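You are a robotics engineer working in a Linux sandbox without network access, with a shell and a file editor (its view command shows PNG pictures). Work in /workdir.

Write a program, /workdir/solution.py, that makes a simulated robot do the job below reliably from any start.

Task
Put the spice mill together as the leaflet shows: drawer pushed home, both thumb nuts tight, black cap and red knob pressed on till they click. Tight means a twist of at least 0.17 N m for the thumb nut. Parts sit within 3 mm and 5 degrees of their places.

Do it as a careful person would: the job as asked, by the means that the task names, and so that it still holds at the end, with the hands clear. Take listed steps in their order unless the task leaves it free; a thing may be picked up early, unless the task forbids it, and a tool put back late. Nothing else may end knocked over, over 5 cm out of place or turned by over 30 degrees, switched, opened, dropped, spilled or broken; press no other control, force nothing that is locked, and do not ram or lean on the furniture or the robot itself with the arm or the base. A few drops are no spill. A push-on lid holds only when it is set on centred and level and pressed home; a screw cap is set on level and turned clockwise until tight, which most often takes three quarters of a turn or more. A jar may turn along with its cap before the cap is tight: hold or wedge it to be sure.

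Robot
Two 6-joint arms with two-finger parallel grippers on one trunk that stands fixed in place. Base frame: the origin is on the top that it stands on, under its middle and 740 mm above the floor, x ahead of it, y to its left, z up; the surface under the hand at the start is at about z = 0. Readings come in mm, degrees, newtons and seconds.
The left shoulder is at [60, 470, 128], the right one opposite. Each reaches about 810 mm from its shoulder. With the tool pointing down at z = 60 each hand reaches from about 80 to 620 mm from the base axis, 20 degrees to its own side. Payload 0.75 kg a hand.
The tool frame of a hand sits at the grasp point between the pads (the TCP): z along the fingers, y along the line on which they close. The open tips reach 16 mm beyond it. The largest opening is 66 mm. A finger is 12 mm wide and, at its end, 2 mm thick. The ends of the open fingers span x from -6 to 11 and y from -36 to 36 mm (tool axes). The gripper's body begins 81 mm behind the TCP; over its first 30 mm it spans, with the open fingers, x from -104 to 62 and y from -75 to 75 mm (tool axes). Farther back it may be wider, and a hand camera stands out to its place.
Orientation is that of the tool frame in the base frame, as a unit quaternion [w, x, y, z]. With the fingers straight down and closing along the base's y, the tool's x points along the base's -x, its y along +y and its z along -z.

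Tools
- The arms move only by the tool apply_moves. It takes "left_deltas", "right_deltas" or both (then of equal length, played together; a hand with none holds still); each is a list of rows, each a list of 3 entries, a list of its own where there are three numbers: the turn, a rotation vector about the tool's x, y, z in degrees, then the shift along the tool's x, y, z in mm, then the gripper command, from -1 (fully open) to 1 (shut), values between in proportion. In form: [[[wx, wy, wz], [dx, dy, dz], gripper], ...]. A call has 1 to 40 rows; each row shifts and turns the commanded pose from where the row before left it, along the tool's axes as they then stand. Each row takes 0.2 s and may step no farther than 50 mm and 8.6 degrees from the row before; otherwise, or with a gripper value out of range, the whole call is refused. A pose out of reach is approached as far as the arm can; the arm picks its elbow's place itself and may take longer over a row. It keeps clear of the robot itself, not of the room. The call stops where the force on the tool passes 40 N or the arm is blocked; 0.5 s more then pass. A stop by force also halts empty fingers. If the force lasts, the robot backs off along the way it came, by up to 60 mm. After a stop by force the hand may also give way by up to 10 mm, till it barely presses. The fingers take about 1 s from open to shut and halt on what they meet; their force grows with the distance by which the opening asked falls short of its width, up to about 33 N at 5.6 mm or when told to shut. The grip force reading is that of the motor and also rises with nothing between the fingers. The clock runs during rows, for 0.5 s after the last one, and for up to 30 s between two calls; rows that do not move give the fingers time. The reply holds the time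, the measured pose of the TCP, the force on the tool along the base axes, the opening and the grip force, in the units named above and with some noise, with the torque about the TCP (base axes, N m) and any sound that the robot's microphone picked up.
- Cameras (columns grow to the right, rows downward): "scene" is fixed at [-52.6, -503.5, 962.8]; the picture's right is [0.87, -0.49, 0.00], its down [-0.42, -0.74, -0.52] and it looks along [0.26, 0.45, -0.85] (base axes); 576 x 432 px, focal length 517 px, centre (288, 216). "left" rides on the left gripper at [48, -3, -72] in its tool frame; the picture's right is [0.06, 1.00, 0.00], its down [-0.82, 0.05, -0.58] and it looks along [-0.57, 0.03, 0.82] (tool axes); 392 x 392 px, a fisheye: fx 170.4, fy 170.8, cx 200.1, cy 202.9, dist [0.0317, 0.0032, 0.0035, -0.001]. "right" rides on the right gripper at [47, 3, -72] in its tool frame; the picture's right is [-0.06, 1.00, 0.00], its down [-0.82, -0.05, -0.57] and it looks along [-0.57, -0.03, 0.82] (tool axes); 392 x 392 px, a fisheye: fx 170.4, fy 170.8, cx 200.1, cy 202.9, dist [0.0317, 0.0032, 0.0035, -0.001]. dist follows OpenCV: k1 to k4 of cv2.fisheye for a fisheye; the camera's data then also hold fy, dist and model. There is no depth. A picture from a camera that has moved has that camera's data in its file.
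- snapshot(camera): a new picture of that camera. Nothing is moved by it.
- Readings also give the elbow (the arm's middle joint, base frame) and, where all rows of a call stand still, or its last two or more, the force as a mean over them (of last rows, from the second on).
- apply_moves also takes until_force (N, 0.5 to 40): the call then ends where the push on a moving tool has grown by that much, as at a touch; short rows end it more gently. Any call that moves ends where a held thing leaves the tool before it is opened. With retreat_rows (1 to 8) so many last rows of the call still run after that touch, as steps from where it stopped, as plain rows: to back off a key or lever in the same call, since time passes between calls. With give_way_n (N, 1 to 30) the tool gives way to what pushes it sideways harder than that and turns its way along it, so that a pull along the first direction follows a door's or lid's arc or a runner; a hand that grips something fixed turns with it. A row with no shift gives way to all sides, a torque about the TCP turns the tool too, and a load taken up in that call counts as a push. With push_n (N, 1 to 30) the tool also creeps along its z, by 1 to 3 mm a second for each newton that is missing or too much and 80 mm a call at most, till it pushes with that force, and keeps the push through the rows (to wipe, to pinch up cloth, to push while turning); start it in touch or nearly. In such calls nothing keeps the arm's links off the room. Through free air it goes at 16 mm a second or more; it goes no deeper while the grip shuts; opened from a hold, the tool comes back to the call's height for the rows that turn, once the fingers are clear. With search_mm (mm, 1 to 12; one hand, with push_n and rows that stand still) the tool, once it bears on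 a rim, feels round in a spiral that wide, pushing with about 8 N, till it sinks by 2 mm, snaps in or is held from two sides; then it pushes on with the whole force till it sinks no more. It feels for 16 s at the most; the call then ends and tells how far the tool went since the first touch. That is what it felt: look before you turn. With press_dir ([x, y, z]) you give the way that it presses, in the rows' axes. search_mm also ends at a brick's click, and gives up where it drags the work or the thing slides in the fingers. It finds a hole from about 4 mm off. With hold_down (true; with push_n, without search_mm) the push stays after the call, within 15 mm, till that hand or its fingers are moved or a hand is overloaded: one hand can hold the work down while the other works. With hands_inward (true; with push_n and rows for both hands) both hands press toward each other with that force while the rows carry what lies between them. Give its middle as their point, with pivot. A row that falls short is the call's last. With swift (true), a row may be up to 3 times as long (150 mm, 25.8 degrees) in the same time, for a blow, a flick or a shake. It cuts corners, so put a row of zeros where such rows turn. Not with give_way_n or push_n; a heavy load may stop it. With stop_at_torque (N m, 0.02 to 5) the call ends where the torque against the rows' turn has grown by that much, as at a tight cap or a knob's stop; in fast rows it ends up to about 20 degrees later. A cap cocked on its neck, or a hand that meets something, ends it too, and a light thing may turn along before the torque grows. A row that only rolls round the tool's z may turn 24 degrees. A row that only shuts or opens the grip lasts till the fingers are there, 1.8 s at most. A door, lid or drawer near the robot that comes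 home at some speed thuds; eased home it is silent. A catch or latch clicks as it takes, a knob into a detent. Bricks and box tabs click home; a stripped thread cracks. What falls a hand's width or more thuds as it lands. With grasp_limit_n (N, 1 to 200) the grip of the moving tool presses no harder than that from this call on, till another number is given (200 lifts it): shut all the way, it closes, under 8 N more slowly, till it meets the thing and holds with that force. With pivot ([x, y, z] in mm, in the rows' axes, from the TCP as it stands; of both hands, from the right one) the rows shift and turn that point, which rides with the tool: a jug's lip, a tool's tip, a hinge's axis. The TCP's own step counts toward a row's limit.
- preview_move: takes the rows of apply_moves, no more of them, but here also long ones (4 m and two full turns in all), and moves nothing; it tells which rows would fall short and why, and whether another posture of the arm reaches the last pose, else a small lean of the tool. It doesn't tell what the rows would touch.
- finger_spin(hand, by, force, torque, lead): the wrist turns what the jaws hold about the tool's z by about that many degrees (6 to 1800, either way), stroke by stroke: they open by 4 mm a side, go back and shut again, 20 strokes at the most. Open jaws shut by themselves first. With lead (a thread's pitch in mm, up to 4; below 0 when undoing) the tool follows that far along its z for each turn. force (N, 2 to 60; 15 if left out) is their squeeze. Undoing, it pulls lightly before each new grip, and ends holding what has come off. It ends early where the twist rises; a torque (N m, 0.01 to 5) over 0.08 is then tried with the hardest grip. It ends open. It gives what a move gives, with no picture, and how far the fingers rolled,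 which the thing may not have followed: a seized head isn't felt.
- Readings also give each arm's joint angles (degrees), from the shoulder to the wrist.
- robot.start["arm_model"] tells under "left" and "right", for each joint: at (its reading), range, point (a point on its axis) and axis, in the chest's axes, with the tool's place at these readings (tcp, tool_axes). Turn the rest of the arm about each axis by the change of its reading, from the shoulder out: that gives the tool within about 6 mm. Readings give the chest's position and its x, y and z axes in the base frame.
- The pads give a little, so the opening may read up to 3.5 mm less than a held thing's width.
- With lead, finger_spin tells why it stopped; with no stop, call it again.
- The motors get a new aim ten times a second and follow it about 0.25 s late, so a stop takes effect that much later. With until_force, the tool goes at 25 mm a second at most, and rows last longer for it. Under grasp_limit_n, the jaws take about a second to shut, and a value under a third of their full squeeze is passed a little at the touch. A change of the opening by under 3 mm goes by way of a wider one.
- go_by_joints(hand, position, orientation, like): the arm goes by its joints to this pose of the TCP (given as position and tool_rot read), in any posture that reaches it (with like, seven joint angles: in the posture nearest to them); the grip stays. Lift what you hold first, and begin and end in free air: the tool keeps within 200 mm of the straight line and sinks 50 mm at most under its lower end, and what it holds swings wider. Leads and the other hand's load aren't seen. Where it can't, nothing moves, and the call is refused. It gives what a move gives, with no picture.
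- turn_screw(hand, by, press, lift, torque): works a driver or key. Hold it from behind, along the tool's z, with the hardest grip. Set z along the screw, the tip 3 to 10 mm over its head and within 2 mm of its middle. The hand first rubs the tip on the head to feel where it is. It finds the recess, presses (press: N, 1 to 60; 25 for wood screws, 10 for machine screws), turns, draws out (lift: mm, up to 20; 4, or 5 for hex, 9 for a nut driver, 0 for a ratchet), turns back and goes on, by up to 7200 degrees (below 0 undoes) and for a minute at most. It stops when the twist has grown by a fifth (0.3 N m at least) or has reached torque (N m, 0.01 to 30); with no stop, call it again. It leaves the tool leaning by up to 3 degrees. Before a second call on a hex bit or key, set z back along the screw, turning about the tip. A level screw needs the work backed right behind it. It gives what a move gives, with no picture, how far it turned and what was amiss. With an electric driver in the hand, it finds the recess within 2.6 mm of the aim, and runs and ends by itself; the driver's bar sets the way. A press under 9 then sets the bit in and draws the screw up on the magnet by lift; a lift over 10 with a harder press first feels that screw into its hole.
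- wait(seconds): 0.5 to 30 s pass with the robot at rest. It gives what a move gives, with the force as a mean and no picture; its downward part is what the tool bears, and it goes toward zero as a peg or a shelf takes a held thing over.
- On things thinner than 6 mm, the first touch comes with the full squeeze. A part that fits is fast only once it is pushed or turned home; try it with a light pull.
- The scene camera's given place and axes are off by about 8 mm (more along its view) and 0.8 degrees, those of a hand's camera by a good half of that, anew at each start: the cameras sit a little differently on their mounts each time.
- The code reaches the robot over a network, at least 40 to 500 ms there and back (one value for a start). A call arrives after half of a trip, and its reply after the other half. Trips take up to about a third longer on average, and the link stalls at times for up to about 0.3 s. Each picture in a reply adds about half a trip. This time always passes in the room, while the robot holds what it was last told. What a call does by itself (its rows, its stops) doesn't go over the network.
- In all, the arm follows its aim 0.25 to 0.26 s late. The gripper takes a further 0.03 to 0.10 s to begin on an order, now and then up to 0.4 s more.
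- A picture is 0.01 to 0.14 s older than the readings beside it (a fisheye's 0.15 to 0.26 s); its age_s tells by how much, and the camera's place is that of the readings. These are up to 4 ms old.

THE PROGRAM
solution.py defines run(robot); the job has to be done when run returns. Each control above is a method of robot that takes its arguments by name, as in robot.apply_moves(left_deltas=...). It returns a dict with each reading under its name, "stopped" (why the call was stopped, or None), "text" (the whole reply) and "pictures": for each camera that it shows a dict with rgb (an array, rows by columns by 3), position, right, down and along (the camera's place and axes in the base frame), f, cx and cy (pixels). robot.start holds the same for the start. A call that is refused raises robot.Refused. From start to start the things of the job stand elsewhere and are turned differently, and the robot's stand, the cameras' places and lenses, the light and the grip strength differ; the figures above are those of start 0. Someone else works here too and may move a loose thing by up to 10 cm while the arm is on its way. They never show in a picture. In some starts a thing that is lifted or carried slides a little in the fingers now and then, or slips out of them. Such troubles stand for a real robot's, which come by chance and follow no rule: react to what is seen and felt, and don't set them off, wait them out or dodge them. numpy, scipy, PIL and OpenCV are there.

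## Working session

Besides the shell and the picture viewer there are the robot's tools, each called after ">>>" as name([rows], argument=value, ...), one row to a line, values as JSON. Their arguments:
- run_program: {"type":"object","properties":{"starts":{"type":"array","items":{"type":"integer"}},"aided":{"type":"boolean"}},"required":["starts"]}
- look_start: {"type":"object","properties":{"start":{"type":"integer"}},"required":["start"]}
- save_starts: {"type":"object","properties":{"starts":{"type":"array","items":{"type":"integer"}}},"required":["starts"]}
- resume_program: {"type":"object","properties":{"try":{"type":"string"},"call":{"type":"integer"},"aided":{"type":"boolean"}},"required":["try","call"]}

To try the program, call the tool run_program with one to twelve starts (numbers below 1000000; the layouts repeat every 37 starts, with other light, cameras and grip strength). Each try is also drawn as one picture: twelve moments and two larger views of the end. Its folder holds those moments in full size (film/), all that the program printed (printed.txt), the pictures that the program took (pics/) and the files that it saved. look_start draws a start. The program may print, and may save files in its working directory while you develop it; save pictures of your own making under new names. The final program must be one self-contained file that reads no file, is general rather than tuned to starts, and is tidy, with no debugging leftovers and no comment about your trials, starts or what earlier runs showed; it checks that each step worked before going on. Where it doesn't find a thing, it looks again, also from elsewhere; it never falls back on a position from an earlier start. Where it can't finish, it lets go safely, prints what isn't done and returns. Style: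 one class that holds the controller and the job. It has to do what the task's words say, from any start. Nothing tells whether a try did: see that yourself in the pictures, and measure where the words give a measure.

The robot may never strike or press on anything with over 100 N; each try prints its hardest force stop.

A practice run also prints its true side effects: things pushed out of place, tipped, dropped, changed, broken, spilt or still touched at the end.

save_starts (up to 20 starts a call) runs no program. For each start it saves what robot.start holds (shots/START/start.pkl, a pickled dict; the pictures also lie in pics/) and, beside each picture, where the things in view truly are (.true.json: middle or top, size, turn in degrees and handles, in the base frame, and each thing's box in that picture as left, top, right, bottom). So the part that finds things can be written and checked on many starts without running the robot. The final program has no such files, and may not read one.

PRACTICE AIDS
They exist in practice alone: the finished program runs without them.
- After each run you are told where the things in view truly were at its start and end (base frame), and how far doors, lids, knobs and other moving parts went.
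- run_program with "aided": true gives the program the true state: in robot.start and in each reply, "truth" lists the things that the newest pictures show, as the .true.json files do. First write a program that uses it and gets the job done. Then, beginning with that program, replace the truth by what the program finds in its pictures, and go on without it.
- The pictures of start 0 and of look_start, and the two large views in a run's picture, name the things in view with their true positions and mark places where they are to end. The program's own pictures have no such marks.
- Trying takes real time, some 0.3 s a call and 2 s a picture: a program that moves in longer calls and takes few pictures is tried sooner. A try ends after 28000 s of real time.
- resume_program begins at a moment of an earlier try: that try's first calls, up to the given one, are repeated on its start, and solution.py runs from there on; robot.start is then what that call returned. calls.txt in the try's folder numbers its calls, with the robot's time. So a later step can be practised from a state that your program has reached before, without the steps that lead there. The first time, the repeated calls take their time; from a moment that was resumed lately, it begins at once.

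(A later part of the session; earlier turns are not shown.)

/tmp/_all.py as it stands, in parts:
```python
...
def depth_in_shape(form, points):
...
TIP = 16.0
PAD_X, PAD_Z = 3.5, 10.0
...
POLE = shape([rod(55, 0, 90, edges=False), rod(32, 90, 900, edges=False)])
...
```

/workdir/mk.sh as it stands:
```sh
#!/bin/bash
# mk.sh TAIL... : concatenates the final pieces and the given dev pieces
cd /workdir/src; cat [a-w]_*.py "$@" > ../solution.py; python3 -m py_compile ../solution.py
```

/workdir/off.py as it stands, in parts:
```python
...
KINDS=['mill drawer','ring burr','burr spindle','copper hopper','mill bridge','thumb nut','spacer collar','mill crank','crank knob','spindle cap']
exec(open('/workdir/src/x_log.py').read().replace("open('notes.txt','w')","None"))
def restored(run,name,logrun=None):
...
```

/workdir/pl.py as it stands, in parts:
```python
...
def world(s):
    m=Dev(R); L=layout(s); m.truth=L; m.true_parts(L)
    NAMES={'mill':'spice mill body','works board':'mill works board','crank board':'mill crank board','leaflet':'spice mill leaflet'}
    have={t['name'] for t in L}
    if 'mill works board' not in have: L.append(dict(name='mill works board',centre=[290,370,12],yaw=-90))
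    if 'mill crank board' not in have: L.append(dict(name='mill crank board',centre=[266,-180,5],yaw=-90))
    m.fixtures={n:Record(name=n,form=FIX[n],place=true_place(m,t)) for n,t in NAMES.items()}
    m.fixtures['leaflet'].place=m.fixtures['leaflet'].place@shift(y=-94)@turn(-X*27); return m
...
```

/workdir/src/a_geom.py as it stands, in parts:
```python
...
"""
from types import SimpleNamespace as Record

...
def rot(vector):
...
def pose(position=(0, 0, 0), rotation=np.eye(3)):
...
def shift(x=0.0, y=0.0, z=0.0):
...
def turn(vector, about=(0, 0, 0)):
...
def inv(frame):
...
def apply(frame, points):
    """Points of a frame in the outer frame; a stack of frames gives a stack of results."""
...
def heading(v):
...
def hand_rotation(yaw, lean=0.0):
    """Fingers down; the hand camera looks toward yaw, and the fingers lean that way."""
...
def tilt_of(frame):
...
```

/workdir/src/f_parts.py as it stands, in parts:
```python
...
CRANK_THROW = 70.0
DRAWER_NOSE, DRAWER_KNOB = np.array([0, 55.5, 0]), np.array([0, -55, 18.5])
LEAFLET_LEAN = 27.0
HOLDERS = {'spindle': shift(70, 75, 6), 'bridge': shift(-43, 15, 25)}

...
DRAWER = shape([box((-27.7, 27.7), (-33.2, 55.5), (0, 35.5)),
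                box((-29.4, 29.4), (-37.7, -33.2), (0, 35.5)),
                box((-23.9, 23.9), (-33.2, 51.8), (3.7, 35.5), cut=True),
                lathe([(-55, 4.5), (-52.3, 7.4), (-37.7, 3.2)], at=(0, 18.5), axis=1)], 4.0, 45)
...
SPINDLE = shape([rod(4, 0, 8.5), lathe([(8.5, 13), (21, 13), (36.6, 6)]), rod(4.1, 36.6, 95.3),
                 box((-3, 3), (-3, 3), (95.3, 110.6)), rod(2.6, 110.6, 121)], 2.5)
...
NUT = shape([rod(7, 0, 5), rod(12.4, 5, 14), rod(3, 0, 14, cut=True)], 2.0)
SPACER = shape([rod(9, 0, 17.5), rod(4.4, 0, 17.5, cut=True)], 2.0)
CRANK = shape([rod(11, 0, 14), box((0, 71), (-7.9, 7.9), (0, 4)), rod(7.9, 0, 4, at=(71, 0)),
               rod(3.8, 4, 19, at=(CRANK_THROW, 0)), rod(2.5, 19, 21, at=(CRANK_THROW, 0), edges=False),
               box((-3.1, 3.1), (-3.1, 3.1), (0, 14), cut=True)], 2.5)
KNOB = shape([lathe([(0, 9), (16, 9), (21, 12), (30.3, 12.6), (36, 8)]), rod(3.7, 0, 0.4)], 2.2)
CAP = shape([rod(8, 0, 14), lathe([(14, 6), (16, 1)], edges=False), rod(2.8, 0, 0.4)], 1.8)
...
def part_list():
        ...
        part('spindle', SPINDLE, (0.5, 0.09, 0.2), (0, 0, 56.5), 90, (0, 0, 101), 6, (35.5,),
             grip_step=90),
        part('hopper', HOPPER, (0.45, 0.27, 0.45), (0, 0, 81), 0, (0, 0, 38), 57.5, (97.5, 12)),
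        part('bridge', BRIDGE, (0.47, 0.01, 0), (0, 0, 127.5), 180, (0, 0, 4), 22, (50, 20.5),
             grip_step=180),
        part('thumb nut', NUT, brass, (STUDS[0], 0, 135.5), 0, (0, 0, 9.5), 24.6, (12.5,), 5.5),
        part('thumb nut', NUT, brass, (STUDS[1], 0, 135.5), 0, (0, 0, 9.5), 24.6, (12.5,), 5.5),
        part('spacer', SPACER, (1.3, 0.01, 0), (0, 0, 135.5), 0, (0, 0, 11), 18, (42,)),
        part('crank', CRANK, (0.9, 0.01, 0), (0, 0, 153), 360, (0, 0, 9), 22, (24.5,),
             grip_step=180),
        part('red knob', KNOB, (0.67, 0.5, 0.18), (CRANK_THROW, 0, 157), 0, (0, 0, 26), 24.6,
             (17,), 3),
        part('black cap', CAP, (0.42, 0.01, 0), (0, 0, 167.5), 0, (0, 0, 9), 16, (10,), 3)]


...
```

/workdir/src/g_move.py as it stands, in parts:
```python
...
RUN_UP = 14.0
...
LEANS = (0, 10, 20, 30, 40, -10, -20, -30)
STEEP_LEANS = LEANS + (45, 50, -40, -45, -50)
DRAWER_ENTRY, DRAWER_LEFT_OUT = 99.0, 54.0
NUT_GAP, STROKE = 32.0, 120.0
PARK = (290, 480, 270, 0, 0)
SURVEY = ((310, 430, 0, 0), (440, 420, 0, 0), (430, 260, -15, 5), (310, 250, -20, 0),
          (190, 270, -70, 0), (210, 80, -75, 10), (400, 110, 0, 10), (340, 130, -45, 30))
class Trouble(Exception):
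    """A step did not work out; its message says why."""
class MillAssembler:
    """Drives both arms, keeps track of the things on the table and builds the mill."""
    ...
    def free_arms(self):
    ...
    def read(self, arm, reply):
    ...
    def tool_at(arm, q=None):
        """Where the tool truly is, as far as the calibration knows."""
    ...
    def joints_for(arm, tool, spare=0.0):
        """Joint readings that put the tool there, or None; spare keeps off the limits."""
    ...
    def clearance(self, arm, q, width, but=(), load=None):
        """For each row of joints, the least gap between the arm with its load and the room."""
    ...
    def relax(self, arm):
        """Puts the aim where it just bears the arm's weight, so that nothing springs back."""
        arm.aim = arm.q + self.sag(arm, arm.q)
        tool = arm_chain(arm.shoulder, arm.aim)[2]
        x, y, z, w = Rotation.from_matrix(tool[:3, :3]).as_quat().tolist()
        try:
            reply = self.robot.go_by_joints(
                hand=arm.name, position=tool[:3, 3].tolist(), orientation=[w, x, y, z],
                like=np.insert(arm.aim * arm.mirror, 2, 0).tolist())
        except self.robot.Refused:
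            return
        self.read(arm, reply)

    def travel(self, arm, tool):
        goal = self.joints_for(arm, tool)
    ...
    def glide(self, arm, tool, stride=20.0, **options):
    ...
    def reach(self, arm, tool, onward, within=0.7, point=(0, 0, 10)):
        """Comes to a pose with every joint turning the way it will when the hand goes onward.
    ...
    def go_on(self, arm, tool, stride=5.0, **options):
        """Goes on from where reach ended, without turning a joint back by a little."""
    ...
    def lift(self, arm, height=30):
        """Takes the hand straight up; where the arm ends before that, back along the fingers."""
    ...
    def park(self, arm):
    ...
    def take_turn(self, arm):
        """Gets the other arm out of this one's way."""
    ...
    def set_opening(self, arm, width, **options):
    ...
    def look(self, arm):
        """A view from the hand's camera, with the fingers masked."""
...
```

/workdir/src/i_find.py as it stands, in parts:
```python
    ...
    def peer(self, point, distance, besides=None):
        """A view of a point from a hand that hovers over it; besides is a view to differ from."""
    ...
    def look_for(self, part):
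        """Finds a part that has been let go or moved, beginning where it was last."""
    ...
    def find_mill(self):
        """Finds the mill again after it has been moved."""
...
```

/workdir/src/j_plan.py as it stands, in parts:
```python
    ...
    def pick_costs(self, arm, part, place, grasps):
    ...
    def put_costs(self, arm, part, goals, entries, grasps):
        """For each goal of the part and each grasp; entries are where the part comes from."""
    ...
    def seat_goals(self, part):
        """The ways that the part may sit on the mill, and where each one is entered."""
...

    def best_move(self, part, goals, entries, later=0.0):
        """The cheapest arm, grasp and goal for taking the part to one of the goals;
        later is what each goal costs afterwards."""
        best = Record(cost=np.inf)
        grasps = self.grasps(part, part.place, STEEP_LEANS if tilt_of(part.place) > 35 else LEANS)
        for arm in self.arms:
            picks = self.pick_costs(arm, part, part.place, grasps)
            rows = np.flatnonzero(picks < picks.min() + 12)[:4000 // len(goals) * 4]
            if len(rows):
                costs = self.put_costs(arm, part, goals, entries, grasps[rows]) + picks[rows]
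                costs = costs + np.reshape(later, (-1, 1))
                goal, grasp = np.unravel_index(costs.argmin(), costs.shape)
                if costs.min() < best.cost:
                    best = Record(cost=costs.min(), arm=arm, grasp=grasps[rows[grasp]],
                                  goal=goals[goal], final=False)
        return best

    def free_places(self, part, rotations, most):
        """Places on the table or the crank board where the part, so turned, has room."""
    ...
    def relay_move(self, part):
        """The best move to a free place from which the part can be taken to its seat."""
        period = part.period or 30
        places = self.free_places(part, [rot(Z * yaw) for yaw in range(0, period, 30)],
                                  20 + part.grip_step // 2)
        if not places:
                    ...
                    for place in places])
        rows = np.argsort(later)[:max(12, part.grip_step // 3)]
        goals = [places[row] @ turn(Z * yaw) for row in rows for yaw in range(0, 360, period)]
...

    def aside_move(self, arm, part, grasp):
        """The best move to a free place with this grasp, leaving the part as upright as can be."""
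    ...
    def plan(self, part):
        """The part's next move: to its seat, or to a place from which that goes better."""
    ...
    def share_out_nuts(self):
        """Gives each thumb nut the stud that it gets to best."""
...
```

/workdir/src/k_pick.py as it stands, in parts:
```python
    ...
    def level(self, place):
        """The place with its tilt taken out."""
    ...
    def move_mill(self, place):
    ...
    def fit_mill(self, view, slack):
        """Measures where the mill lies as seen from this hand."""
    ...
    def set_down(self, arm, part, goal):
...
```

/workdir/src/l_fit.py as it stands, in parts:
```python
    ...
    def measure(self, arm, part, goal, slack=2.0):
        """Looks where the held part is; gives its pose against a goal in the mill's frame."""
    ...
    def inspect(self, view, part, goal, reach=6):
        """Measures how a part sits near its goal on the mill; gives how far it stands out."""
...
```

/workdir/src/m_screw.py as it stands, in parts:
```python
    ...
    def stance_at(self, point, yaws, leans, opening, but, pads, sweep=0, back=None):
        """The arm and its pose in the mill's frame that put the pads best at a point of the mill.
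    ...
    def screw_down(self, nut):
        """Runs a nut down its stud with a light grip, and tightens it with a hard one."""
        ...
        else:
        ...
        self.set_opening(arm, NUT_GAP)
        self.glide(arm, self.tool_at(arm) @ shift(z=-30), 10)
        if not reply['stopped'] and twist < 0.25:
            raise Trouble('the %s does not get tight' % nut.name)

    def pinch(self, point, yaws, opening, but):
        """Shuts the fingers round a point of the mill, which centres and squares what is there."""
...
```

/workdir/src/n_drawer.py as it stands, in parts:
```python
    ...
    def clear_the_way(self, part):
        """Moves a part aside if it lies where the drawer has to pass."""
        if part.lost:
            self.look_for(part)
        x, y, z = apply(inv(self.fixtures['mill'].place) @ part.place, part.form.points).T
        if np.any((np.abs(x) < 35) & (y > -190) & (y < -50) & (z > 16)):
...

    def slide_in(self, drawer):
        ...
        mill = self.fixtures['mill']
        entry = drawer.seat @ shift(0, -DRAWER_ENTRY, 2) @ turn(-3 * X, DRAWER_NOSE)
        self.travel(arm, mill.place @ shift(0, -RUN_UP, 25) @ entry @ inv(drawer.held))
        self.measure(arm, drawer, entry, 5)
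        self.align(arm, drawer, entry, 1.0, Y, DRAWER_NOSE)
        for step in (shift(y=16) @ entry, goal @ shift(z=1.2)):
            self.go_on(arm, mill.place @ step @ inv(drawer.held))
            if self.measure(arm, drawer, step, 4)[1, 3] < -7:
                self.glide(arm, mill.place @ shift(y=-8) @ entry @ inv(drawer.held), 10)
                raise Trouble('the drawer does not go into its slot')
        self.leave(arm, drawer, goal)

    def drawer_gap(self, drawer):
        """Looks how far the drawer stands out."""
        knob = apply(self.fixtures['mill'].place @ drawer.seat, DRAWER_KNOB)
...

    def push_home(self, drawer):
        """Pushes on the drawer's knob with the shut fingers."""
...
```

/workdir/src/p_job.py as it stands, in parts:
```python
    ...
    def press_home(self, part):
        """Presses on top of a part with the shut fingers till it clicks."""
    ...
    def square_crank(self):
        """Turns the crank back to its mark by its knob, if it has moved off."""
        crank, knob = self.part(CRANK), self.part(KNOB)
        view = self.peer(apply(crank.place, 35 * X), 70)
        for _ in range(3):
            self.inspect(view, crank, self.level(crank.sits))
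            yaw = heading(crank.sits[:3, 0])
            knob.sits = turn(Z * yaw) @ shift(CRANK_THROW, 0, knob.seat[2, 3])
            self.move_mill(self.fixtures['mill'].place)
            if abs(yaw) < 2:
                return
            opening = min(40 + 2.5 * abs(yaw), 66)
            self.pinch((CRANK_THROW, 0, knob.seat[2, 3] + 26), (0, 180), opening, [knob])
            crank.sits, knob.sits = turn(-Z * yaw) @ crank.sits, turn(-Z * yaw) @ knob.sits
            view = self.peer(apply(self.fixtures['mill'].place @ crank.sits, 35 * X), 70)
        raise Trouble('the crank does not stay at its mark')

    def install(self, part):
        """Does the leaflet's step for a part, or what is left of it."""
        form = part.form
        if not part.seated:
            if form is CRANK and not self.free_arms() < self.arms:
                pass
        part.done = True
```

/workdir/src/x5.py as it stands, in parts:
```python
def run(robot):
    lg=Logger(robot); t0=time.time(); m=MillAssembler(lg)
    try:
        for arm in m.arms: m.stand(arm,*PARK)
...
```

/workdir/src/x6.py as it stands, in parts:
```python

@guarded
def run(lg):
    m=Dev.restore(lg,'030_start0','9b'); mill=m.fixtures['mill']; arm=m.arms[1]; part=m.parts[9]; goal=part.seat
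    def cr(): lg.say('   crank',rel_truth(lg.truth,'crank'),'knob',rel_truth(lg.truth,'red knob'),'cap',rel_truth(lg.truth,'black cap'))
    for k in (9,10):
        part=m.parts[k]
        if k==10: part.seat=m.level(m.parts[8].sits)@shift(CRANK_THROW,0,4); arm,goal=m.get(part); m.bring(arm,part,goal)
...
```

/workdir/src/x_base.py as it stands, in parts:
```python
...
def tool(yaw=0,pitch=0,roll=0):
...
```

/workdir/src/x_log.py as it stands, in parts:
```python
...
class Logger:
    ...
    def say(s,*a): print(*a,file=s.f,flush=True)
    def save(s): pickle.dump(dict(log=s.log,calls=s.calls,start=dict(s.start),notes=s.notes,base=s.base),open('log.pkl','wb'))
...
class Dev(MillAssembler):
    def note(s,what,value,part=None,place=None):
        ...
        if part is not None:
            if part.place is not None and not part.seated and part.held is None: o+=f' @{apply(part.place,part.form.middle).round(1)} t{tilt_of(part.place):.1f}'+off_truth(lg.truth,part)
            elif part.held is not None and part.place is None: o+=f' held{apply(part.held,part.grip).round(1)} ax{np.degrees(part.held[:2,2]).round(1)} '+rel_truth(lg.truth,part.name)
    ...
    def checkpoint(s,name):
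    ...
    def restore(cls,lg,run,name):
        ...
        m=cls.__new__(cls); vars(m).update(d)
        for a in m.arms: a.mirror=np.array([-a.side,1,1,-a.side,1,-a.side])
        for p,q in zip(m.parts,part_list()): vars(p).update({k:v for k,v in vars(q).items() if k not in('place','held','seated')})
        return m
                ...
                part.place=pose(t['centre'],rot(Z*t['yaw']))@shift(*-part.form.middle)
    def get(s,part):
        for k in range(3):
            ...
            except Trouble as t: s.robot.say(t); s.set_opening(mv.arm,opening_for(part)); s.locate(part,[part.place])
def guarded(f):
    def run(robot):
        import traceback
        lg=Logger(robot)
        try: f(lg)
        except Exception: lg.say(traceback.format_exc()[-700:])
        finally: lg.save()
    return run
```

```bash
cd /workdir && python3 - <<'EOF'
f='src/p_job.py'
s=open(f).read(); s=s[:s.index("    def install(")]
s+='''    def install(self, part):
        """Does the leaflet's step for a part, or what is left of it."""
        form = part.form
        if form is CRANK and not part.seated and len(self.free_arms()) == 2:
            self.pinch(SPINDLE_SQUARE, range(0, 360, 90), 22, [self.part(SPINDLE)])
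        if form is KNOB:
            part.seat = turn(Z * heading(self.part(CRANK).sits[:3, 0])) @ shift(*KNOB_SEAT)
        if not part.seated:
            (self.slide_in if form is DRAWER else self.set_on)(part)
        if form is DRAWER:
            self.push_home(part)
        elif form is NUT:
            self.screw_down(part)
        elif (form is KNOB or form is CAP) and not part.done:
            self.press_home(part)
        part.done = True

    def check_drawer(self):
        drawer = self.part(DRAWER)
        drawer.done = False
        if self.drawer_gap(drawer) > 2.5:
            self.push_home(drawer)
        drawer.done = True

    def put_aside(self):
        """Sets down what the hands hold."""
        for arm in self.arms:
            if arm.holding is not None:
                move = self.aside_move(arm, arm.holding, inv(arm.holding.held))
                if np.isinf(move.cost):
                    raise Trouble('there is no room for the %s' % arm.holding.name)
                self.take_turn(arm)
                self.set_down(arm, arm.holding, move.goal)

    def withdraw(self):
        self.put_aside()
        for arm in sorted(self.arms, key=lambda arm: arm.side * self.tool_at(arm)[1, 3]):
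            self.park(arm)

    def recover(self, regrip):
        """Gets the hands clear after a trouble, and finds the mill if it has been moved."""
        for arm in self.arms:
            if self.tool_at(arm)[2, 3] < 225:
                self.relax(arm)
                if arm.holding is None and arm.grip == 1:
                    self.set_opening(arm, min(arm.width + 9, 66))
                self.lift(arm, 45)
        if self.mill_lost:
            self.find_mill()
        if regrip and self.part(SPINDLE).held is None or regrip and self.part(SPINDLE).seated:
            self.put_aside()

    def persist(self, step, *things):
        """Does a step, and tries it again from where a trouble has left things."""
        for attempt in range(ATTEMPTS):
            try:
                if attempt:
                    self.recover(attempt % 3 == 0)
                return step(*things)
            except Trouble as trouble:
                self.note('TROUBLE', str(trouble))
                if attempt == ATTEMPTS - 1:
                    raise

    def prepare_table(self):
        self.persist(self.survey)
        self.persist(self.find_parts)
        self.share_out_nuts()
        for part in self.parts[1:]:
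            self.persist(self.clear_the_way, part)

    def build(self):
        for part in self.parts:
            if not part.done:
                self.persist(self.install, part)
        self.persist(self.square_crank)
        self.persist(self.check_drawer)

    def run(self):
        try:
            self.prepare_table()
            self.build()
        except Trouble as trouble:
            print('Stopped, because %s.' % trouble)
        try:
            self.persist(self.withdraw)
        except Trouble as trouble:
            print('The hands are not clear, because %s.' % trouble)
        undone = [part.name for part in self.parts if not part.done]
        print('Not done: %s.' % ', '.join(undone) if undone else 'The spice mill is put together.')


def run(robot):
    MillAssembler(robot).run()
'''
s=s.replace("if regrip and self.part(SPINDLE).held is None or regrip and self.part(SPINDLE).seated:","if regrip and not any(arm.holding is self.part(SPINDLE) for arm in self.arms):")
s=s.replace("""            knob.sits = turn(Z * yaw) @ shift(CRANK_THROW, 0, knob.seat[2, 3])""","""            knob.sits = turn(Z * yaw) @ shift(*KNOB_SEAT)""")
s=s.replace("self.pinch((CRANK_THROW, 0, knob.seat[2, 3] + 26), (0, 180), opening, [knob])","self.pinch(KNOB_SEAT + knob.grip, (0, 180), opening, [knob])")
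s=s.replace("""        crank, knob = self.part(CRANK), self.part(KNOB)
        view = self.peer(apply(crank.place, 35 * X), 70)
        for _ in range(3):
            self.inspect(view, crank, self.level(crank.sits))
""","""        crank, knob = self.part(CRANK), self.part(KNOB)
        crank.done = False
        for _ in range(3):
            view = self.peer(apply(self.fixtures['mill'].place @ crank.sits, 35 * X), 70)
            self.inspect(view, crank, turn(Z * heading(crank.sits[:3, 0])) @ crank.seat)
""")
s=s.replace("""            if abs(yaw) < 2:
                return
""","""            if abs(yaw) < 2:
                crank.done = True
                return
""")
s=s.replace("""            view = self.peer(apply(self.fixtures['mill'].place @ crank.sits, 35 * X), 70)
        raise""","""        raise""")
open(f,'w').write(s)
def sub(f,a,b,n=1):
    s=open(f).read(); assert s.count(a)>=1,(f,a); open(f,'w').write(s.replace(a,b) if n==0 else s.replace(a,b,n))
sub('src/m_screw.py',"""        self.glide(arm, self.tool_at(arm) @ shift(z=-30), 10)
        return self.look(arm)
""","""        self.glide(arm, self.tool_at(arm) @ shift(z=-30), 10)
""")
sub('src/f_parts.py',"LEAFLET_LEAN = 27.0\n","SPINDLE_SQUARE, KNOB_SEAT = np.array([0, 0, 162.5]), np.array([CRANK_THROW, 0, 157])\nLEAFLET_LEAN = 27.0\n")
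sub('src/f_parts.py',"(CRANK_THROW, 0, 157), 0, (0, 0, 26), 24.6,\n             (17,), 3),","KNOB_SEAT, 0, (0, 0, 26), 24.6, (17,), 3),")
sub('src/g_move.py',"NUT_GAP, STROKE = 32.0, 120.0\n","NUT_GAP, STROKE = 32.0, 120.0\nATTEMPTS = 8\n")
sub('src/n_drawer.py',"""        for step in (shift(y=16) @ entry, goal @ shift(z=1.2)):
            self.go_on(arm, mill.place @ step @ inv(drawer.held))
            if self.measure(arm, drawer, step, 4)[1, 3] < -7:
                self.glide(arm, mill.place @ shift(y=-8) @ entry @ inv(drawer.held), 10)
                raise Trouble('the drawer does not go into its slot')
""","""        try:
            for step in (shift(y=16) @ entry, goal @ shift(z=1.2)):
                self.go_on(arm, mill.place @ step @ inv(drawer.held))
                if self.measure(arm, drawer, step, 4)[1, 3] < -7:
                    raise Trouble('the drawer does not go into its slot')
        except Trouble:
            self.glide(arm, mill.place @ shift(y=-8) @ entry @ inv(drawer.held), 10)
            raise
""")
sub('src/n_drawer.py',"""        if part.lost:
            self.look_for(part)
""","""        self.put_aside()
        if part.lost:
            self.look_for(part)
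""")
# dev
f='src/x_log.py'
s=open(f).read()
a=s.index("    def get(s,part):"); b=s.index("def guarded")
s=s[:a]+'''    def install(s,part):
        s.robot.say('=====',part.name); super().install(part); s.checkpoint(str([p is part for p in s.parts].index(True)+1))
    def prepare_table(s):
        if not s.parts[0].place is None: return
        super().prepare_table(); s.checkpoint('0')
'''+s[b:]
s=s.replace("if k not in('place','held','seated')})","if k not in('place','held','seated','move','lost','done','seat')})")
s=s.replace("        for a in m.arms: a.mirror=np.array([-a.side,1,1,-a.side,1,-a.side])\n","")
s=s.replace("lg.say(traceback.format_exc()[-700:])","lg.say(traceback.format_exc()[-900:]); print('CRASH')")
s=s.replace("        finally: lg.save()","        finally: lg.say('END t',lg.last['t'],'cpu',round(time.process_time()),'real',round(time.time()-t0),'in calls',round(sum(c[3] for c in lg.calls))); lg.save()").replace("        lg=Logger(robot)\n","        lg=Logger(robot); t0=time.time()\n")
s=s.replace("if part.place is not None and not part.seated and part.held is None:","if part.place is not None and not part.seated:")
open(f,'w').write(s)
open('src/x9.py','w').write('''

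@guarded
def run(lg):
    Dev(lg).run()
''')
EOF
cat > pl2.py <<'EOF'
"""plans on the true layouts, with relays"""
from pl import *
class Quiet(Dev):
    def note(s,*a): pass
def run(s):
    m=world(s); m.__class__=Quiet; o=f'{s}:'; t=time.time()
    if any(p.place is None for p in m.parts): return o+' ?'
    m.share_out_nuts()
    for p in m.parts:
        o+=f' {p.name[:3]} '
        try:
            for k in range(3):
                mv=m.plan(p); o+=f'{mv.arm.name[0]}{mv.cost:.1f}'
                if mv.final: break
                p.place=mv.goal; o+='>'
            p.seated=True; p.sits=p.seat; m.move_mill(m.fixtures['mill'].place)
            if p.form is DRAWER: m.stance_at(apply(p.seat, DRAWER_KNOB - 5 * Y), range(0, 181, 15), LEANS, 0, [p], (PAD_X, 0, 6), back=-79 * Y)
            if p.form is NUT: m.stance_at(apply(p.seat, 13.5 * Z), range(0, 360, 10), range(0, 17, 2), NUT_GAP, [p], (1.5, 0, 10.5), STROKE / 2)
            if p.form is SPACER: m.stance_at(SPINDLE_SQUARE, range(0, 360, 90), LEANS, 22, [m.part(SPINDLE)], (PAD_X, 0, PAD_Z))
            if p.form is CAP:
                m.stance_at(KNOB_SEAT+26*Z, (0,180), LEANS, 48, [m.part(KNOB)], (PAD_X, 0, PAD_Z))
                m.stance_at((0,0,185.5), range(0,360,30), (0,10,20), 0, [p], (PAD_X, 0, TIP))
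        except Trouble as e: o+='!'+str(e)
    return o+' %.0fs'%(time.time()-t)
if __name__=='__main__':
    from multiprocessing import Pool
    with Pool(2) as P_:
        for o in P_.imap(run,map(int,sys.argv[1:])): print(o,flush=True)
EOF
./mk.sh x_log.py x9.py && OMP_NUM_THREADS=1 timeout 550 python3 pl2.py $(seq 0 36)
```

```text
0: dra l0.7 rin l4.0 spi l0.2 hop l0.4 bri l0.6 thu l0.8 thu r2.6 spa l2.4 cra r4.3>l0.8 red r1.1 bla r4.1 4s
1: dra l2.0 rin l1.3 spi l0.2 hop l0.4 bri l0.6 thu r1.2 thu r4.5 spa r2.3 cra r3.4 red l1.5 bla r3.9 3s
2: dra l4.1>r0.7 rin l2.5 spi l0.5 hop l0.7 bri l0.8 thu r1.2 thu r4.5 spa r2.2 cra r2.8 red r3.6>l0.5 bla l3.8 5s
3: dra l2.1 rin l1.3 spi l0.5 hop l1.8 bri l0.9 thu r1.5 thu r1.5 spa r1.6 cra r5.7>l1.6 red r1.5 bla r2.3 4s
4: dra l0.8 rin l5.4>r1.3 spi l3.5 hop r1.8 bri !no hand gets a hold of the bridge thu r0.4 thu r0.9 spa r0.5 cra r0.6 red r0.2 bla r0.9 5s
5: dra l1.0 rin l3.5 spi l0.2 hop l0.4 bri l0.6 thu r1.2 thu r4.2 spa r2.5 cra l1.4 red r3.8>l0.2 bla r4.1 4s
6: dra l4.3>r0.7 rin l3.1 spi l0.2 hop l0.4 bri l0.6 thu r2.1 thu r1.4 spa r1.8 cra r4.4>l0.9 red r1.5 bla r2.5 4s
7: dra l3.9>r0.7 rin l1.3 spi l0.5 hop l1.1 bri l1.0 thu r0.8 thu r0.8 spa r0.7 cra r1.9 red r1.5 bla r0.9 4s
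8: dra l0.8 rin l2.3 spi l1.4 hop l1.7 bri l1.2 thu r3.4 thu r0.9 spa r2.1 cra l2.4 red r0.5 bla r3.6 2s
9: dra l0.7 rin l2.3 spi l1.5 hop l1.7 bri l1.9 thu r3.3 thu r4.7>l1.0 spa r5.4 cra r6.5>l3.1 red r1.6 bla l3.6 5s
10: dra l0.7 rin l2.4 spi l1.5 hop l1.7 bri l2.0 thu r0.8 thu r1.2 spa r1.1 cra r1.6 red r0.5 bla r1.8 3s
11: dra l1.1 rin l4.5 spi l1.5 hop l1.8 bri l1.4 thu r4.4 thu r1.7 spa r2.2 cra r5.4 red r1.5 bla r3.8 3s
12: dra l2.6!no hand gets at the mill there rin l1.8 spi l0.2 hop l0.7 bri l0.6 thu l1.2 thu l0.8 spa r4.4 cra r4.3>l0.8 red l3.1 bla l1.4 4s
13: dra l2.7 rin l2.3 spi l1.5 hop l1.7 bri l1.6 thu r0.8 thu r1.5 spa r0.7 cra r1.2 red r0.2 bla r0.9 3s
14: dra l0.8 rin l4.2 spi l3.3 hop r1.7 bri l3.6 thu r1.1 thu r1.4 spa r1.1 cra r1.2 red r0.2 bla r1.4 3smultiprocessing.pool.RemoteTraceback: 
"""
Traceback (most recent call last):
  File "/workdir/pl2.py", line 6, in run
    m=world(s); m.__class__=Quiet; o=f'{s}:'; t=time.time()
  File "/workdir/pl.py", line 9, in world
    m.fixtures={n:Record(name=n,form=FIX[n],place=true_place(m,t)) for n,t in NAMES.items()}
                                                  ~~~~~~~~~~^^^^^
  File "/workdir/off.py", line 24, in true_place
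    t=[t for t in m.truth if t['name']==name][0]; P=pose([*t['centre'][:2],0],rot(Z*t['yaw']))
      ~~~~~~~~~~~~~~~~~~~~~~~~~~~~~~~~~~~~~~~^^^
IndexError: list index out of range
"""

The above exception was the direct cause of the following exception:

Traceback (most recent call last):
  File "/workdir/pl2.py", line 28, in <module>
    for o in P_.imap(run,map(int,sys.argv[1:])): print(o,flush=True)
             ~~~~~~~^^^^^^^^^^^^^^^^^^^^^^^^^^^
IndexError: list index out of range
```

```bash
cd /workdir && python3 - <<'EOF'
def sub(f,a,b,n=1):
    s=open(f).read(); assert s.count(a)>=1,(f,a); open(f,'w').write(s.replace(a,b) if n==0 else s.replace(a,b,n))
sub('pl.py',"    if 'mill crank board' not in have","    if 'spice mill leaflet' not in have: L.append(dict(name='spice mill leaflet',centre=[557,60,133],yaw=-90))\n    if 'mill crank board' not in have")
f='src/j_plan.py'
sub(f,"""    def best_move(self, part, goals, entries, later=0.0):""","""    def best_move(self, part, goals, entries, later=None):""")
sub(f,"""        later is what each goal costs afterwards.""","""        for goals on the table, later is what each one costs afterwards.""")
sub(f,"""        best = Record(cost=np.inf)
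        grasps = self.grasps(part, part.place, STEEP_LEANS if tilt_of(part.place) > 35 else LEANS)
""","""        best, leans = Record(cost=np.inf), STEEP_LEANS if tilt_of(part.place) > 35 else LEANS
        grasps = self.grasps(part, part.place, leans)
        if later is not None:
            grasps = np.vstack([grasps, self.grasps(part, goals[0], leans)])
""")
sub(f,"""            rows = np.flatnonzero(picks < picks.min() + 12)[:4000 // len(goals) * 4]
""","""            rows = np.flatnonzero(picks < picks.min() + 12)
""")
sub(f,"""                costs = costs + np.reshape(later, (-1, 1))
""","""                if later is not None:
                    costs = costs + later[:, None]
""")
EOF
python3 - <<'EOF'
from pl2 import *
m=world(12); m.__class__=Quiet; p=m.parts[0]; p.seated=True; p.sits=p.seat; m.move_mill(m.fixtures['mill'].place); arm=m.arms[0]; M=m.fixtures['mill'].place
print(M[:3,3],m.fixtures['leaflet'].place[:3,3])
for yaw in range(0,360,30):
  for lean in (0,-20,20):
    T=M@pose(apply(p.seat, DRAWER_KNOB - 5 * Y),hand_rotation(yaw,lean))@shift(-PAD_X,0,-6); o=f'{yaw} {lean}'
    for b in (0,79):
        q=m.joints_for(arm,pose(-b*M[:3,1])@T)
        if q is None: o+=' noq'; continue
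        al=list(m.fixtures.values())+m.parts
        o+=str([(t.name[:5],round(float(g))) for t in al if t is not p and (g:=m.clearance(arm,q[None],0,[u for u in al if u is not t])[0])<1])
    print(o)
EOF
OMP_NUM_THREADS=1 timeout 550 python3 pl2.py 4 $(seq 15 36)
```

```text
[282.54 119.44   0.  ] [443.01 132.64   0.  ]
0 0[('mill', -6)][('leafl', -10)]
0 -20[('mill', -11)][('leafl', -17)]
0 20[('mill', -11)][('leafl', -13)]
30 0[('mill', -10)][('leafl', -10)]
30 -20[('mill', -19)][]
30 20[('mill', -3)][('leafl', -18)]
60 0[('mill', -19)][]
60 -20[('mill', -19)][]
60 20[][('leafl', -17)]
90 0[('mill', -6)][('leafl', -1)]
90 -20[('mill', -19)][]
90 20[][('leafl', -12)]
120 0[('mill', -19)][]
120 -20[('mill', -19)][]
120 20[][('leafl', -16)]
150 0[('mill', -10)][('leafl', -9)]
150 -20[('mill', -19)][]
150 20[('mill', -3)][('leafl', -17)]
180 0[('mill', -6)][('leafl', -10)]
180 -20[('mill', -11)][('leafl', -14)]
180 20[('mill', -11)][('leafl', -16)]
210 0[('mill', -10)][('leafl', -13)]
210 -20[('mill', -3)][('leafl', -23)]
210 20[('mill', -19)][]
240 0[('mill', -10)][('leafl', -17)]
240 -20[][('leafl', -25)]
240 20[('mill', -19)][]
270 0[('mill', -6)][('leafl', -29)]
270 -20[('leafl', -11)][('leafl', -12)]
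270 20[('mill', -19)][]
300 0[('mill', -10)][('leafl', -20)]
300 -20[][('leafl', -22)]
300 20[('mill', -19)][]
330 0[('mill', -10)][('leafl', -12)]
330 -20[('mill', -3)][('leafl', -30)]
330 20[('mill', -19)][]
4: dra l0.8 rin l5.4>r1.3 spi l3.5 hop r1.8 bri l5.2>r1.5 thu r0.8 thu r1.2 spa r0.7 cra r0.6 red r0.2 bla r0.9 5s
15: ?
16: dra l0.9 rin l1.3 spi l0.2 hop l0.4 bri l1.5 thu l1.2 thu l1.0 spa r2.3 cra r2.8 red r0.5 bla r3.9 4s
17: dra l4.8 rin l1.3 spi l0.2 hop l1.5 bri l1.5 thu l2.5 thu r1.4 spa r1.1 cra r8.3>l3.5 red r1.5 bla r2.0 5s
18: dra l3.4 rin l1.3 spi l0.2 hop l0.4 bri l0.6 thu r4.2>l0.8 thu l0.8 spa l3.7 cra l4.4 red l0.5 bla r4.5>l0.9 5s
19: dra l0.7 rin l1.5 spi l0.2 hop l0.4 bri l0.6 thu l0.8 thu r1.4 spa r3.2 cra r4.3>l0.8 red l1.6 bla l1.6 4s
20: dra l0.8 rin l3.8 spi l0.2 hop l0.5 bri l0.6 thu l1.4 thu r4.2>l0.8 spa l2.1 cra !no hand gets a hold of the crank red r3.7>l0.6 bla l2.0 6s
21: dra l5.6>l0.7 rin l3.7 spi l3.1 hop l3.6 bri l3.5 thu r0.8 thu r0.8 spa r0.7 cra r2.2 red r1.0 bla r0.9 4s
22: dra l0.8 rin l1.3 spi l0.2 hop l0.4 bri l0.6 thu r2.0 thu l2.6 spa r4.8>l0.7 cra r4.3>l0.8 red r1.0 bla r4.1 6s
23: dra l0.8 rin l2.6 spi l1.5 hop l2.2 bri l2.3 thu r4.5 thu r1.2 spa r2.5 cra r4.2 red r1.5 bla r4.0 2s
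24: dra l0.8 rin l4.5 spi l0.6 hop l1.3 bri l0.9 thu r2.6 thu r2.1 spa r2.1 cra r12.2>l1.6 red r1.5 bla l1.8 3s
25: dra l2.8!no hand gets at the mill there rin l1.3 spi l0.5 hop l0.8 bri l0.9 thu r0.6 thu r0.9 spa r0.7 cra r0.7 red r0.2 bla r0.9 4s
26: dra l2.8!no hand gets at the mill there rin l1.3 spi l0.2 hop l0.4 bri l0.6 thu r3.1 thu r4.2>l0.8 spa l2.1 cra r4.9>l0.8 red l1.5 bla l0.9 5s
27: dra l0.8 rin l4.1 spi l0.2 hop l0.4 bri l1.5 thu r1.4 thu r4.1 spa r2.1 cra l1.8 red r1.1 bla l1.9 3s
28: dra l0.8!no hand gets at the mill there rin l3.0 spi l0.2 hop l0.4 bri l0.6 thu r0.8 thu r2.6 spa r1.8 cra r2.1 red r0.2 bla r2.5 3s
29: dra l3.5 rin l1.0 spi l0.2 hop l0.4 bri l0.6 thu l0.8 thu r2.8 spa r2.1 cra r4.3>l0.8 red r3.1 bla r3.8 4s
30: dra l0.8 rin l3.0 spi l0.2 hop l0.7 bri l0.6 thu l0.8 thu r3.2 spa l2.1 cra r4.2>l0.8 red r2.3 bla r4.6 4s
31: dra l1.0 rin l4.4 spi l0.2 hop l0.7 bri l0.6 thu l1.2 thu r1.6 spa r2.1 cra r4.3>l0.8 red r1.5 bla r3.6 4s
32: dra l1.7 rin l3.4 spi l1.7 hop l3.4 bri l3.6 thu r0.8 thu r2.2 spa r1.2 cra r2.5 red r0.5 bla r2.1 3s
33: dra l4.1>l0.7 rin l1.3 spi l0.2 hop l0.8 bri l0.6 thu r3.0 thu r3.1 spa l0.7 cra r4.4>l0.9 red l2.2 bla l2.8 4s
34: dra l1.4 rin l4.0 spi l0.5 hop l0.7 bri l0.6 thu r1.2 thu r4.2>l0.8 spa r3.0 cra r3.7 red r0.5 bla r4.1 4s
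35: dra l1.9 rin l1.3 spi l0.2 hop l0.6 bri l0.6 thu l1.2 thu r0.8 spa r1.8 cra r2.5 red r0.4 bla r2.5 3s
36: dra l0.8 rin l4.6 spi l0.2 hop l0.7 bri l0.6 thu r0.8 thu r1.1 spa r1.1 cra r1.1 red r0.7 bla r1.2 5s
```

```bash
cd /workdir && python3 - <<'EOF'
from pl2 import *
for s in range(37):
    m=world(s); d=m.parts[0]; M=m.fixtures['mill'].place; o=''
    for back in (0,14):
        E=M@shift(y=-back)@d.seat@shift(0,-DRAWER_ENTRY,2)@turn(-3*X,DRAWER_NOSE); p=apply(E,DRAWER.points)
        gl=-apply(inv(m.fixtures['leaflet'].place),p)[:,1].max(); gp=-depth_in_shape(POLE,p).max()
        if min(gl,gp)<20: o+=f' back{back}: leaf {gl:.0f} pole {gp:.0f}'
    if o: print(s,o)
for s in (20,24,17):
    m=world(s); m.__class__=Quiet; c=m.part(CRANK)
    for p in m.parts[:8]: p.seated=True; p.sits=p.seat
    m.move_mill(m.fixtures['mill'].place); g=m.grasps(c,c.place,LEANS)
    print(s,c.place[:3,3],heading(c.place[:3,0]),m.fixtures['mill'].place[:3,3])
    for arm in m.arms: print('  ',arm.name,m.pick_costs(arm,c,c.place,g).round(1),m.put_costs(arm,c,*m.seat_goals(c),g).round(1))
    pl=m.free_places(c,[rot(Z*y) for y in range(0,360,30)],1000); print(len(pl),np.unique(np.array([apply(p,c.form.middle)[:2].round() for p in pl]),axis=0).tolist())
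EOF
```

```text
12  back0: leaf 9 pole 294 back14: leaf -3 pole 307
25  back0: leaf 292 pole 15 back14: leaf 304 pole 2
26  back0: leaf -3 pole 367 back14: leaf -15 pole 381
20 [ 380.85 -340.98    0.5 ] 34.00000000000001 [418.99 134.75   0.  ]
   left [inf inf inf inf inf inf inf inf inf inf inf inf inf inf inf inf] [[ 0.1  0.1  0.3  0.7  0.8 11.   1.7  inf  2.8  inf  1.2  0.3  inf  0.8  inf  1.6]]
   right [inf inf inf inf inf inf inf inf inf inf inf inf inf inf inf inf] [[inf inf inf inf inf inf inf inf inf inf inf inf inf inf inf inf]]
1000 [[130.0, -350.0], [130.0, -317.0], [130.0, -284.0], [130.0, -251.0], [130.0, -218.0], [130.0, -185.0], [130.0, -152.0], [130.0, -119.0], [130.0, -86.0], [130.0, -53.0], [130.0, -20.0], [130.0, 13.0], [130.0, 46.0], [130.0, 79.0], [130.0, 112.0], [130.0, 145.0], [130.0, 178.0], [130.0, 211.0], [130.0, 244.0], [130.0, 277.0], [130.0, 310.0], [130.0, 343.0], [163.0, -350.0], [163.0, -317.0], [163.0, -284.0], [163.0, -251.0], [163.0, -218.0], [163.0, -185.0], [163.0, -152.0], [163.0, -119.0], [163.0, -86.0], [163.0, -53.0], [163.0, -20.0], [163.0, 13.0], [163.0, 46.0], [163.0, 79.0], [163.0, 112.0], [163.0, 145.0], [163.0, 178.0], [163.0, 211.0], [163.0, 244.0], [163.0, 277.0], [163.0, 310.0], [163.0, 343.0], [196.0, -350.0], [196.0, -119.0], [196.0, -86.0], [196.0, -53.0], [196.0, -20.0], [196.0, 13.0], [196.0, 46.0], [196.0, 79.0], [196.0, 112.0], [196.0, 145.0], [196.0, 178.0], [196.0, 211.0], [196.0, 244.0], [196.0, 310.0], [196.0, 343.0], [229.0, -86.0], [229.0, -53.0], [229.0, -20.0], [229.0, 13.0], [229.0, 46.0], [229.0, 79.0], [229.0, 112.0], [229.0, 145.0], [229.0, 178.0], [229.0, 211.0], [262.0, -251.0], [262.0, -218.0], [262.0, -86.0], [262.0, -53.0], [262.0, -20.0], [262.0, 13.0], [262.0, 46.0], [262.0, 79.0], [262.0, 112.0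], [262.0, 145.0], [262.0, 178.0], [295.0, -284.0], [295.0, -251.0], [295.0, -218.0], [295.0, -185.0], [295.0, -86.0], [295.0, -53.0], [295.0, -20.0], [295.0, 13.0], [295.0, 46.0], [328.0, -251.0], [328.0, -218.0], [328.0, -86.0], [328.0, -53.0], [328.0, -20.0], [328.0, 13.0], [328.0, 46.0], [361.0, -86.0], [361.0, -53.0], [361.0, -20.0], [361.0, 13.0], [394.0, -350.0], [394.0, -119.0], [394.0, -86.0], [394.0, -53.0], [427.0, -350.0], [427.0, -317.0], [427.0, -284.0], [427.0, -251.0], [427.0, -218.0], [427.0, -185.0], [427.0, -152.0], [427.0, -119.0], [427.0, -86.0], [427.0, -53.0], [427.0, -20.0], [427.0, 13.0]]
24 [ 239.81 -289.99    0.5 ] -114.00000000000001 [344.81  20.88   0.  ]
   left [inf inf inf inf inf inf inf inf inf inf inf inf inf inf inf inf] [[9.2 inf inf 0.4 inf 0.8 inf 1.7 inf 2.8 0.4 inf 0.8 inf 1.6 inf]]
   right [ inf  inf  inf  inf  inf  inf  inf  inf  inf  inf  inf  inf  inf  inf 13.5  inf] [[inf inf inf inf inf inf inf inf inf inf inf inf inf inf inf inf]]
948 [[130.0, -350.0], [130.0, -317.0], [130.0, -284.0], [130.0, -251.0], [130.0, -218.0], [130.0, -185.0], [130.0, -152.0], [130.0, -119.0], [130.0, -86.0], [130.0, -53.0], [130.0, -20.0], [130.0, 13.0], [130.0, 46.0], [130.0, 79.0], [130.0, 112.0], [130.0, 145.0], [130.0, 178.0], [130.0, 211.0], [130.0, 244.0], [130.0, 277.0], [130.0, 310.0], [130.0, 343.0], [163.0, -350.0], [163.0, -317.0], [163.0, -284.0], [163.0, -251.0], [163.0, -218.0], [163.0, -185.0], [163.0, -152.0], [163.0, -119.0], [163.0, -86.0], [163.0, -53.0], [163.0, -20.0], [163.0, 79.0], [163.0, 112.0], [163.0, 145.0], [163.0, 178.0], [163.0, 211.0], [163.0, 244.0], [163.0, 277.0], [163.0, 310.0], [163.0, 343.0], [196.0, -350.0], [196.0, -317.0], [196.0, -284.0], [196.0, -251.0], [196.0, -218.0], [196.0, -185.0], [196.0, -152.0],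 [196.0, -119.0], [196.0, -86.0], [196.0, -53.0], [196.0, -20.0], [196.0, 79.0], [196.0, 112.0], [196.0, 145.0], [196.0, 178.0], [196.0, 211.0], [196.0, 244.0], [196.0, 277.0], [196.0, 310.0], [196.0, 343.0], [229.0, -350.0], [229.0, -317.0], [229.0, -284.0], [229.0, -251.0], [229.0, -218.0], [229.0, -185.0], [229.0, -152.0], [229.0, -119.0], [229.0, -86.0], [229.0, -53.0], [229.0, -20.0], [229.0, 13.0], [229.0, 46.0], [229.0, 79.0], [229.0, 112.0], [229.0, 145.0], [229.0, 178.0], [262.0, -119.0], [262.0, -86.0], [262.0, -53.0], [262.0, 79.0], [262.0, 112.0], [295.0, -284.0], [295.0, -251.0], [295.0, -218.0], [295.0, -119.0], [295.0, -86.0], [295.0, -53.0], [328.0, -317.0], [328.0, -284.0], [328.0, -251.0], [328.0, -218.0], [328.0, -185.0], [328.0, -119.0], [328.0, -86.0], [361.0, -317.0], [361.0, -284.0], [361.0, -251.0], [361.0, -218.0], [361.0, -185.0], [361.0, -119.0], [361.0, -86.0], [394.0, -284.0], [394.0, -251.0], [394.0, -218.0], [394.0, -119.0], [394.0, -86.0], [427.0, -119.0], [427.0, -86.0], [427.0, -53.0], [427.0, 145.0]]
17 [364.52  34.33   0.5 ] -79.0 [233.65  38.68   0.  ]
   left [inf inf inf inf inf inf inf inf inf inf inf inf inf inf inf inf] [[0.3 0.3 0.5 0.5 1.  1.2 1.8 inf 2.9 inf 0.5 0.5 1.5 1.  inf 1.8]]
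   right [inf inf inf inf inf 1.6 inf 2.7 inf inf inf inf 1.5 inf 2.6 inf] [[ inf  inf 10.   inf  5.1  inf  4.1  inf  4.1  inf  inf  8.8  inf  4.7  inf  3.9]]
576 [[130.0, -350.0], [130.0, -317.0], [130.0, -284.0], [130.0, -251.0], [130.0, -218.0], [130.0, -185.0], [130.0, -152.0], [130.0, -119.0], [130.0, 79.0], [130.0, 112.0], [130.0, 145.0], [130.0, 178.0], [130.0, 211.0], [163.0, -350.0], [163.0, 145.0], [163.0, 178.0], [163.0, 211.0], [196.0, -251.0], [196.0, -218.0], [196.0, -185.0], [196.0, 145.0], [196.0, 178.0], [196.0, 211.0], [229.0, -284.0], [229.0, -251.0], [229.0, -218.0], [229.0, -185.0], [229.0, 145.0], [229.0, 178.0], [229.0, 211.0], [262.0, -284.0], [262.0, -251.0], [262.0, -218.0], [262.0, -185.0], [262.0, 145.0], [262.0, 178.0], [262.0, 211.0], [295.0, -251.0], [295.0, -218.0], [295.0, 145.0], [295.0, 178.0], [295.0, 211.0], [328.0, -350.0], [328.0, -53.0], [328.0, -20.0], [328.0, 112.0], [328.0, 145.0], [328.0, 178.0], [328.0, 211.0], [361.0, -350.0], [361.0, -317.0], [361.0, -284.0], [361.0, -251.0], [361.0, -218.0], [361.0, -185.0], [361.0, -152.0], [361.0, -119.0], [361.0, -86.0], [361.0, -53.0], [361.0, -20.0], [361.0, 13.0], [361.0, 46.0], [361.0, 79.0], [361.0, 112.0], [361.0, 145.0], [361.0, 178.0], [361.0, 211.0], [394.0, -350.0], [394.0, -317.0], [394.0, -284.0], [394.0, -251.0], [394.0, -218.0], [394.0, -185.0], [394.0, -152.0], [394.0, 343.0], [427.0, -350.0], [427.0, -317.0], [427.0, -284.0], [427.0, -251.0], [427.0, -218.0], [427.0, -185.0], [427.0, -152.0], [427.0, 343.0]]
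```

```bash
cd /workdir && python3 - <<'EOF'
def sub(f,a,b,n=1):
    s=open(f).read(); assert s.count(a)>=1,(f,a); open(f,'w').write(s.replace(a,b) if n==0 else s.replace(a,b,n))
sub('src/f_parts.py',"""(0, 0, 153), 360, (0, 0, 9), 22, (24.5,),
             grip_step=180),""","""(0, 0, 153), 360, (0, 0, 11), 22, (24.5,)),""")
sub('src/a_geom.py',"from types import","from contextlib import suppress\nfrom types import")
sub('src/g_move.py',"DRAWER_ENTRY, DRAWER_LEFT_OUT = 99.0, 54.0\n","DRAWER_ENTRY, DRAWER_LEFT_OUT = 99.0, 54.0\nDOWN_AND_IN = np.array([0, 0.6, -0.8])\n")
sub('src/g_move.py',"""        try:
            reply = self.robot.go_by_joints(
                hand=arm.name, position=tool[:3, 3].tolist(), orientation=[w, x, y, z],
                like=np.insert(arm.aim * arm.mirror, 2, 0).tolist())
        except self.robot.Refused:
            return
        self.read(arm, reply)
""","""        with suppress(self.robot.Refused):
            self.read(arm, self.robot.go_by_joints(
                hand=arm.name, position=tool[:3, 3].tolist(), orientation=[w, x, y, z],
                like=np.insert(arm.aim * arm.mirror, 2, 0).tolist()))
""")
f='src/n_drawer.py'
sub(f,"shift(0, -RUN_UP, 25) @ entry","shift(0, -14, 36) @ entry")
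sub(f,"shift(0, -DRAWER_ENTRY, 2) @ turn","shift(0, -DRAWER_ENTRY, 1.5) @ turn")
sub(f,"entry, 1.0, Y, DRAWER_NOSE)","entry, 1.0, DOWN_AND_IN, DRAWER_NOSE)")
sub(f,"shift(y=-8) @ entry @ inv","shift(0, -3, 2) @ entry @ inv")
s=open(f).read(); s=s[:s.index("    def push_home(")]
s+='''    def push_stance(self, drawer, gap):
        """The arm and the stance that push the drawer in farthest, and the gap that is left."""
        for left in range(0, max(int(gap) - 8, 1), 12):
            with suppress(Trouble):
                return *self.stance_at(apply(drawer.seat, DRAWER_KNOB - (left + 5) * Y),
                                       range(0, 181, 15), LEANS, 0, [drawer], (PAD_X, 0, 6),
                                       back=(left - gap - 14) * Y), left
        raise Trouble('no hand gets at the drawer')

    def push_home(self, drawer):
        """Pushes on the drawer's knob with the shut fingers."""
        mill, gap, beyond = self.fixtures['mill'], (drawer.seat - drawer.sits)[1, 3], 5
        for _ in range(5):
            arm, stance, left = self.push_stance(drawer, gap)
            start = shift(y=left - gap - 9) @ stance
            self.take_turn(arm)
            self.set_opening(arm, 0)
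            self.travel(arm, mill.place @ shift(0, -12, 34) @ start)
            self.fit_mill(self.look(arm), 5)
            self.reach(arm, mill.place @ start, mill.place[:3, :3] @ DOWN_AND_IN, 1.2)
            self.go_on(arm, mill.place @ shift(y=beyond * (left == 0)) @ stance)
            self.note('pushed', ((inv(mill.place @ stance) @ self.tool_at(arm))[:3, 3], arm.force))
            self.relax(arm)
            self.glide(arm, mill.place @ shift(0, -16, 16) @ stance, 10)
            drawer.sits = drawer.seat @ shift(y=-left)
            gap, beyond = self.drawer_gap(drawer), beyond + 3 * (left == 0)
            if gap < 2:
                return
        raise Trouble('the drawer does not go home')
'''
open(f,'w').write(s)
sub('pl2.py',"""            if p.form is DRAWER: m.stance_at(apply(p.seat, DRAWER_KNOB - 5 * Y), range(0, 181, 15), LEANS, 0, [p], (PAD_X, 0, 6), back=-79 * Y)""","""            if p.form is DRAWER:
                gap=54
                while gap: a,st,gap=m.push_stance(p,gap); o+=f'/{a.name[0]}{gap}'""")
sub('src/j_plan.py',"20 + part.grip_step // 2)","200 if period == 360 else 25)")
sub('src/j_plan.py',"rows = np.argsort(later)[:max(12, part.grip_step // 3)]","rows = np.argsort(later)[:100 if period == 360 else 12]")
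EOF
OMP_NUM_THREADS=1 timeout 550 python3 pl2.py 0 3 9 11 12 17 20 24 25 26 28
```

```text
0: dra l0.7/l0 rin l4.0 spi l0.2 hop l0.4 bri l0.6 thu l0.8 thu r2.6 spa l2.4 cra r3.8 red r1.1 bla r4.1 3s
3: dra l2.1/l0 rin l1.3 spi l0.5 hop l1.8 bri l0.9 thu r1.5 thu r1.5 spa r1.6 cra r2.4 red r1.5 bla r2.3 3s
9: dra l0.7/l0 rin l2.3 spi l1.5 hop l1.7 bri l1.9 thu r3.3 thu r4.7>l1.0 spa r5.4 cra r4.6 red r1.6 bla l3.6 10s
11: dra l1.1/l0 rin l4.5 spi l1.5 hop l1.8 bri l1.4 thu r4.4 thu r1.7 spa r2.2 cra r4.3 red r1.5 bla r3.8 2s
12: dra l2.6/l12/l0 rin l1.8 spi l0.2 hop l0.7 bri l0.6 thu l1.2 thu l0.8 spa r4.4 cra r4.0>l0.7 red l3.1 bla l1.4 11s
17: dra l4.8/r0 rin l1.3 spi l0.2 hop l1.5 bri l1.5 thu l2.5 thu r1.4 spa r1.1 cra l0.6 red r1.5 bla r2.0 4s
20: dra l0.8/l0 rin l3.8 spi l0.2 hop l0.5 bri l0.6 thu l1.4 thu r4.2>l0.8 spa l2.1 cra r4.8>l0.7 red r3.7>l0.6 bla l2.4 11s
24: dra l0.8/l0 rin l4.5 spi l0.6 hop l1.3 bri l0.9 thu r2.6 thu r2.1 spa r2.1 cra r3.5 red r1.5 bla l1.8 2s
25: dra l2.8/l12/l0 rin l1.3 spi l0.5 hop l0.8 bri l0.9 thu r0.6 thu r0.9 spa r0.7 cra r0.6 red r0.2 bla r0.9 4s
26: dra l2.8/l24/l0 rin l1.3 spi l0.2 hop l0.4 bri l0.6 thu r3.1 thu r4.2>l0.8 spa l2.1 cra r4.8>l0.7 red l1.5 bla l0.9 13s
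28: dra l0.8/l12/l0 rin l3.0 spi l0.2 hop l0.4 bri l0.6 thu r0.8 thu r2.6 spa r1.8 cra r1.8 red r0.2 bla r2.5 3s
```

```bash
cd /workdir && ./mk.sh x_log.py x9.py
```

```text
(no output)
```

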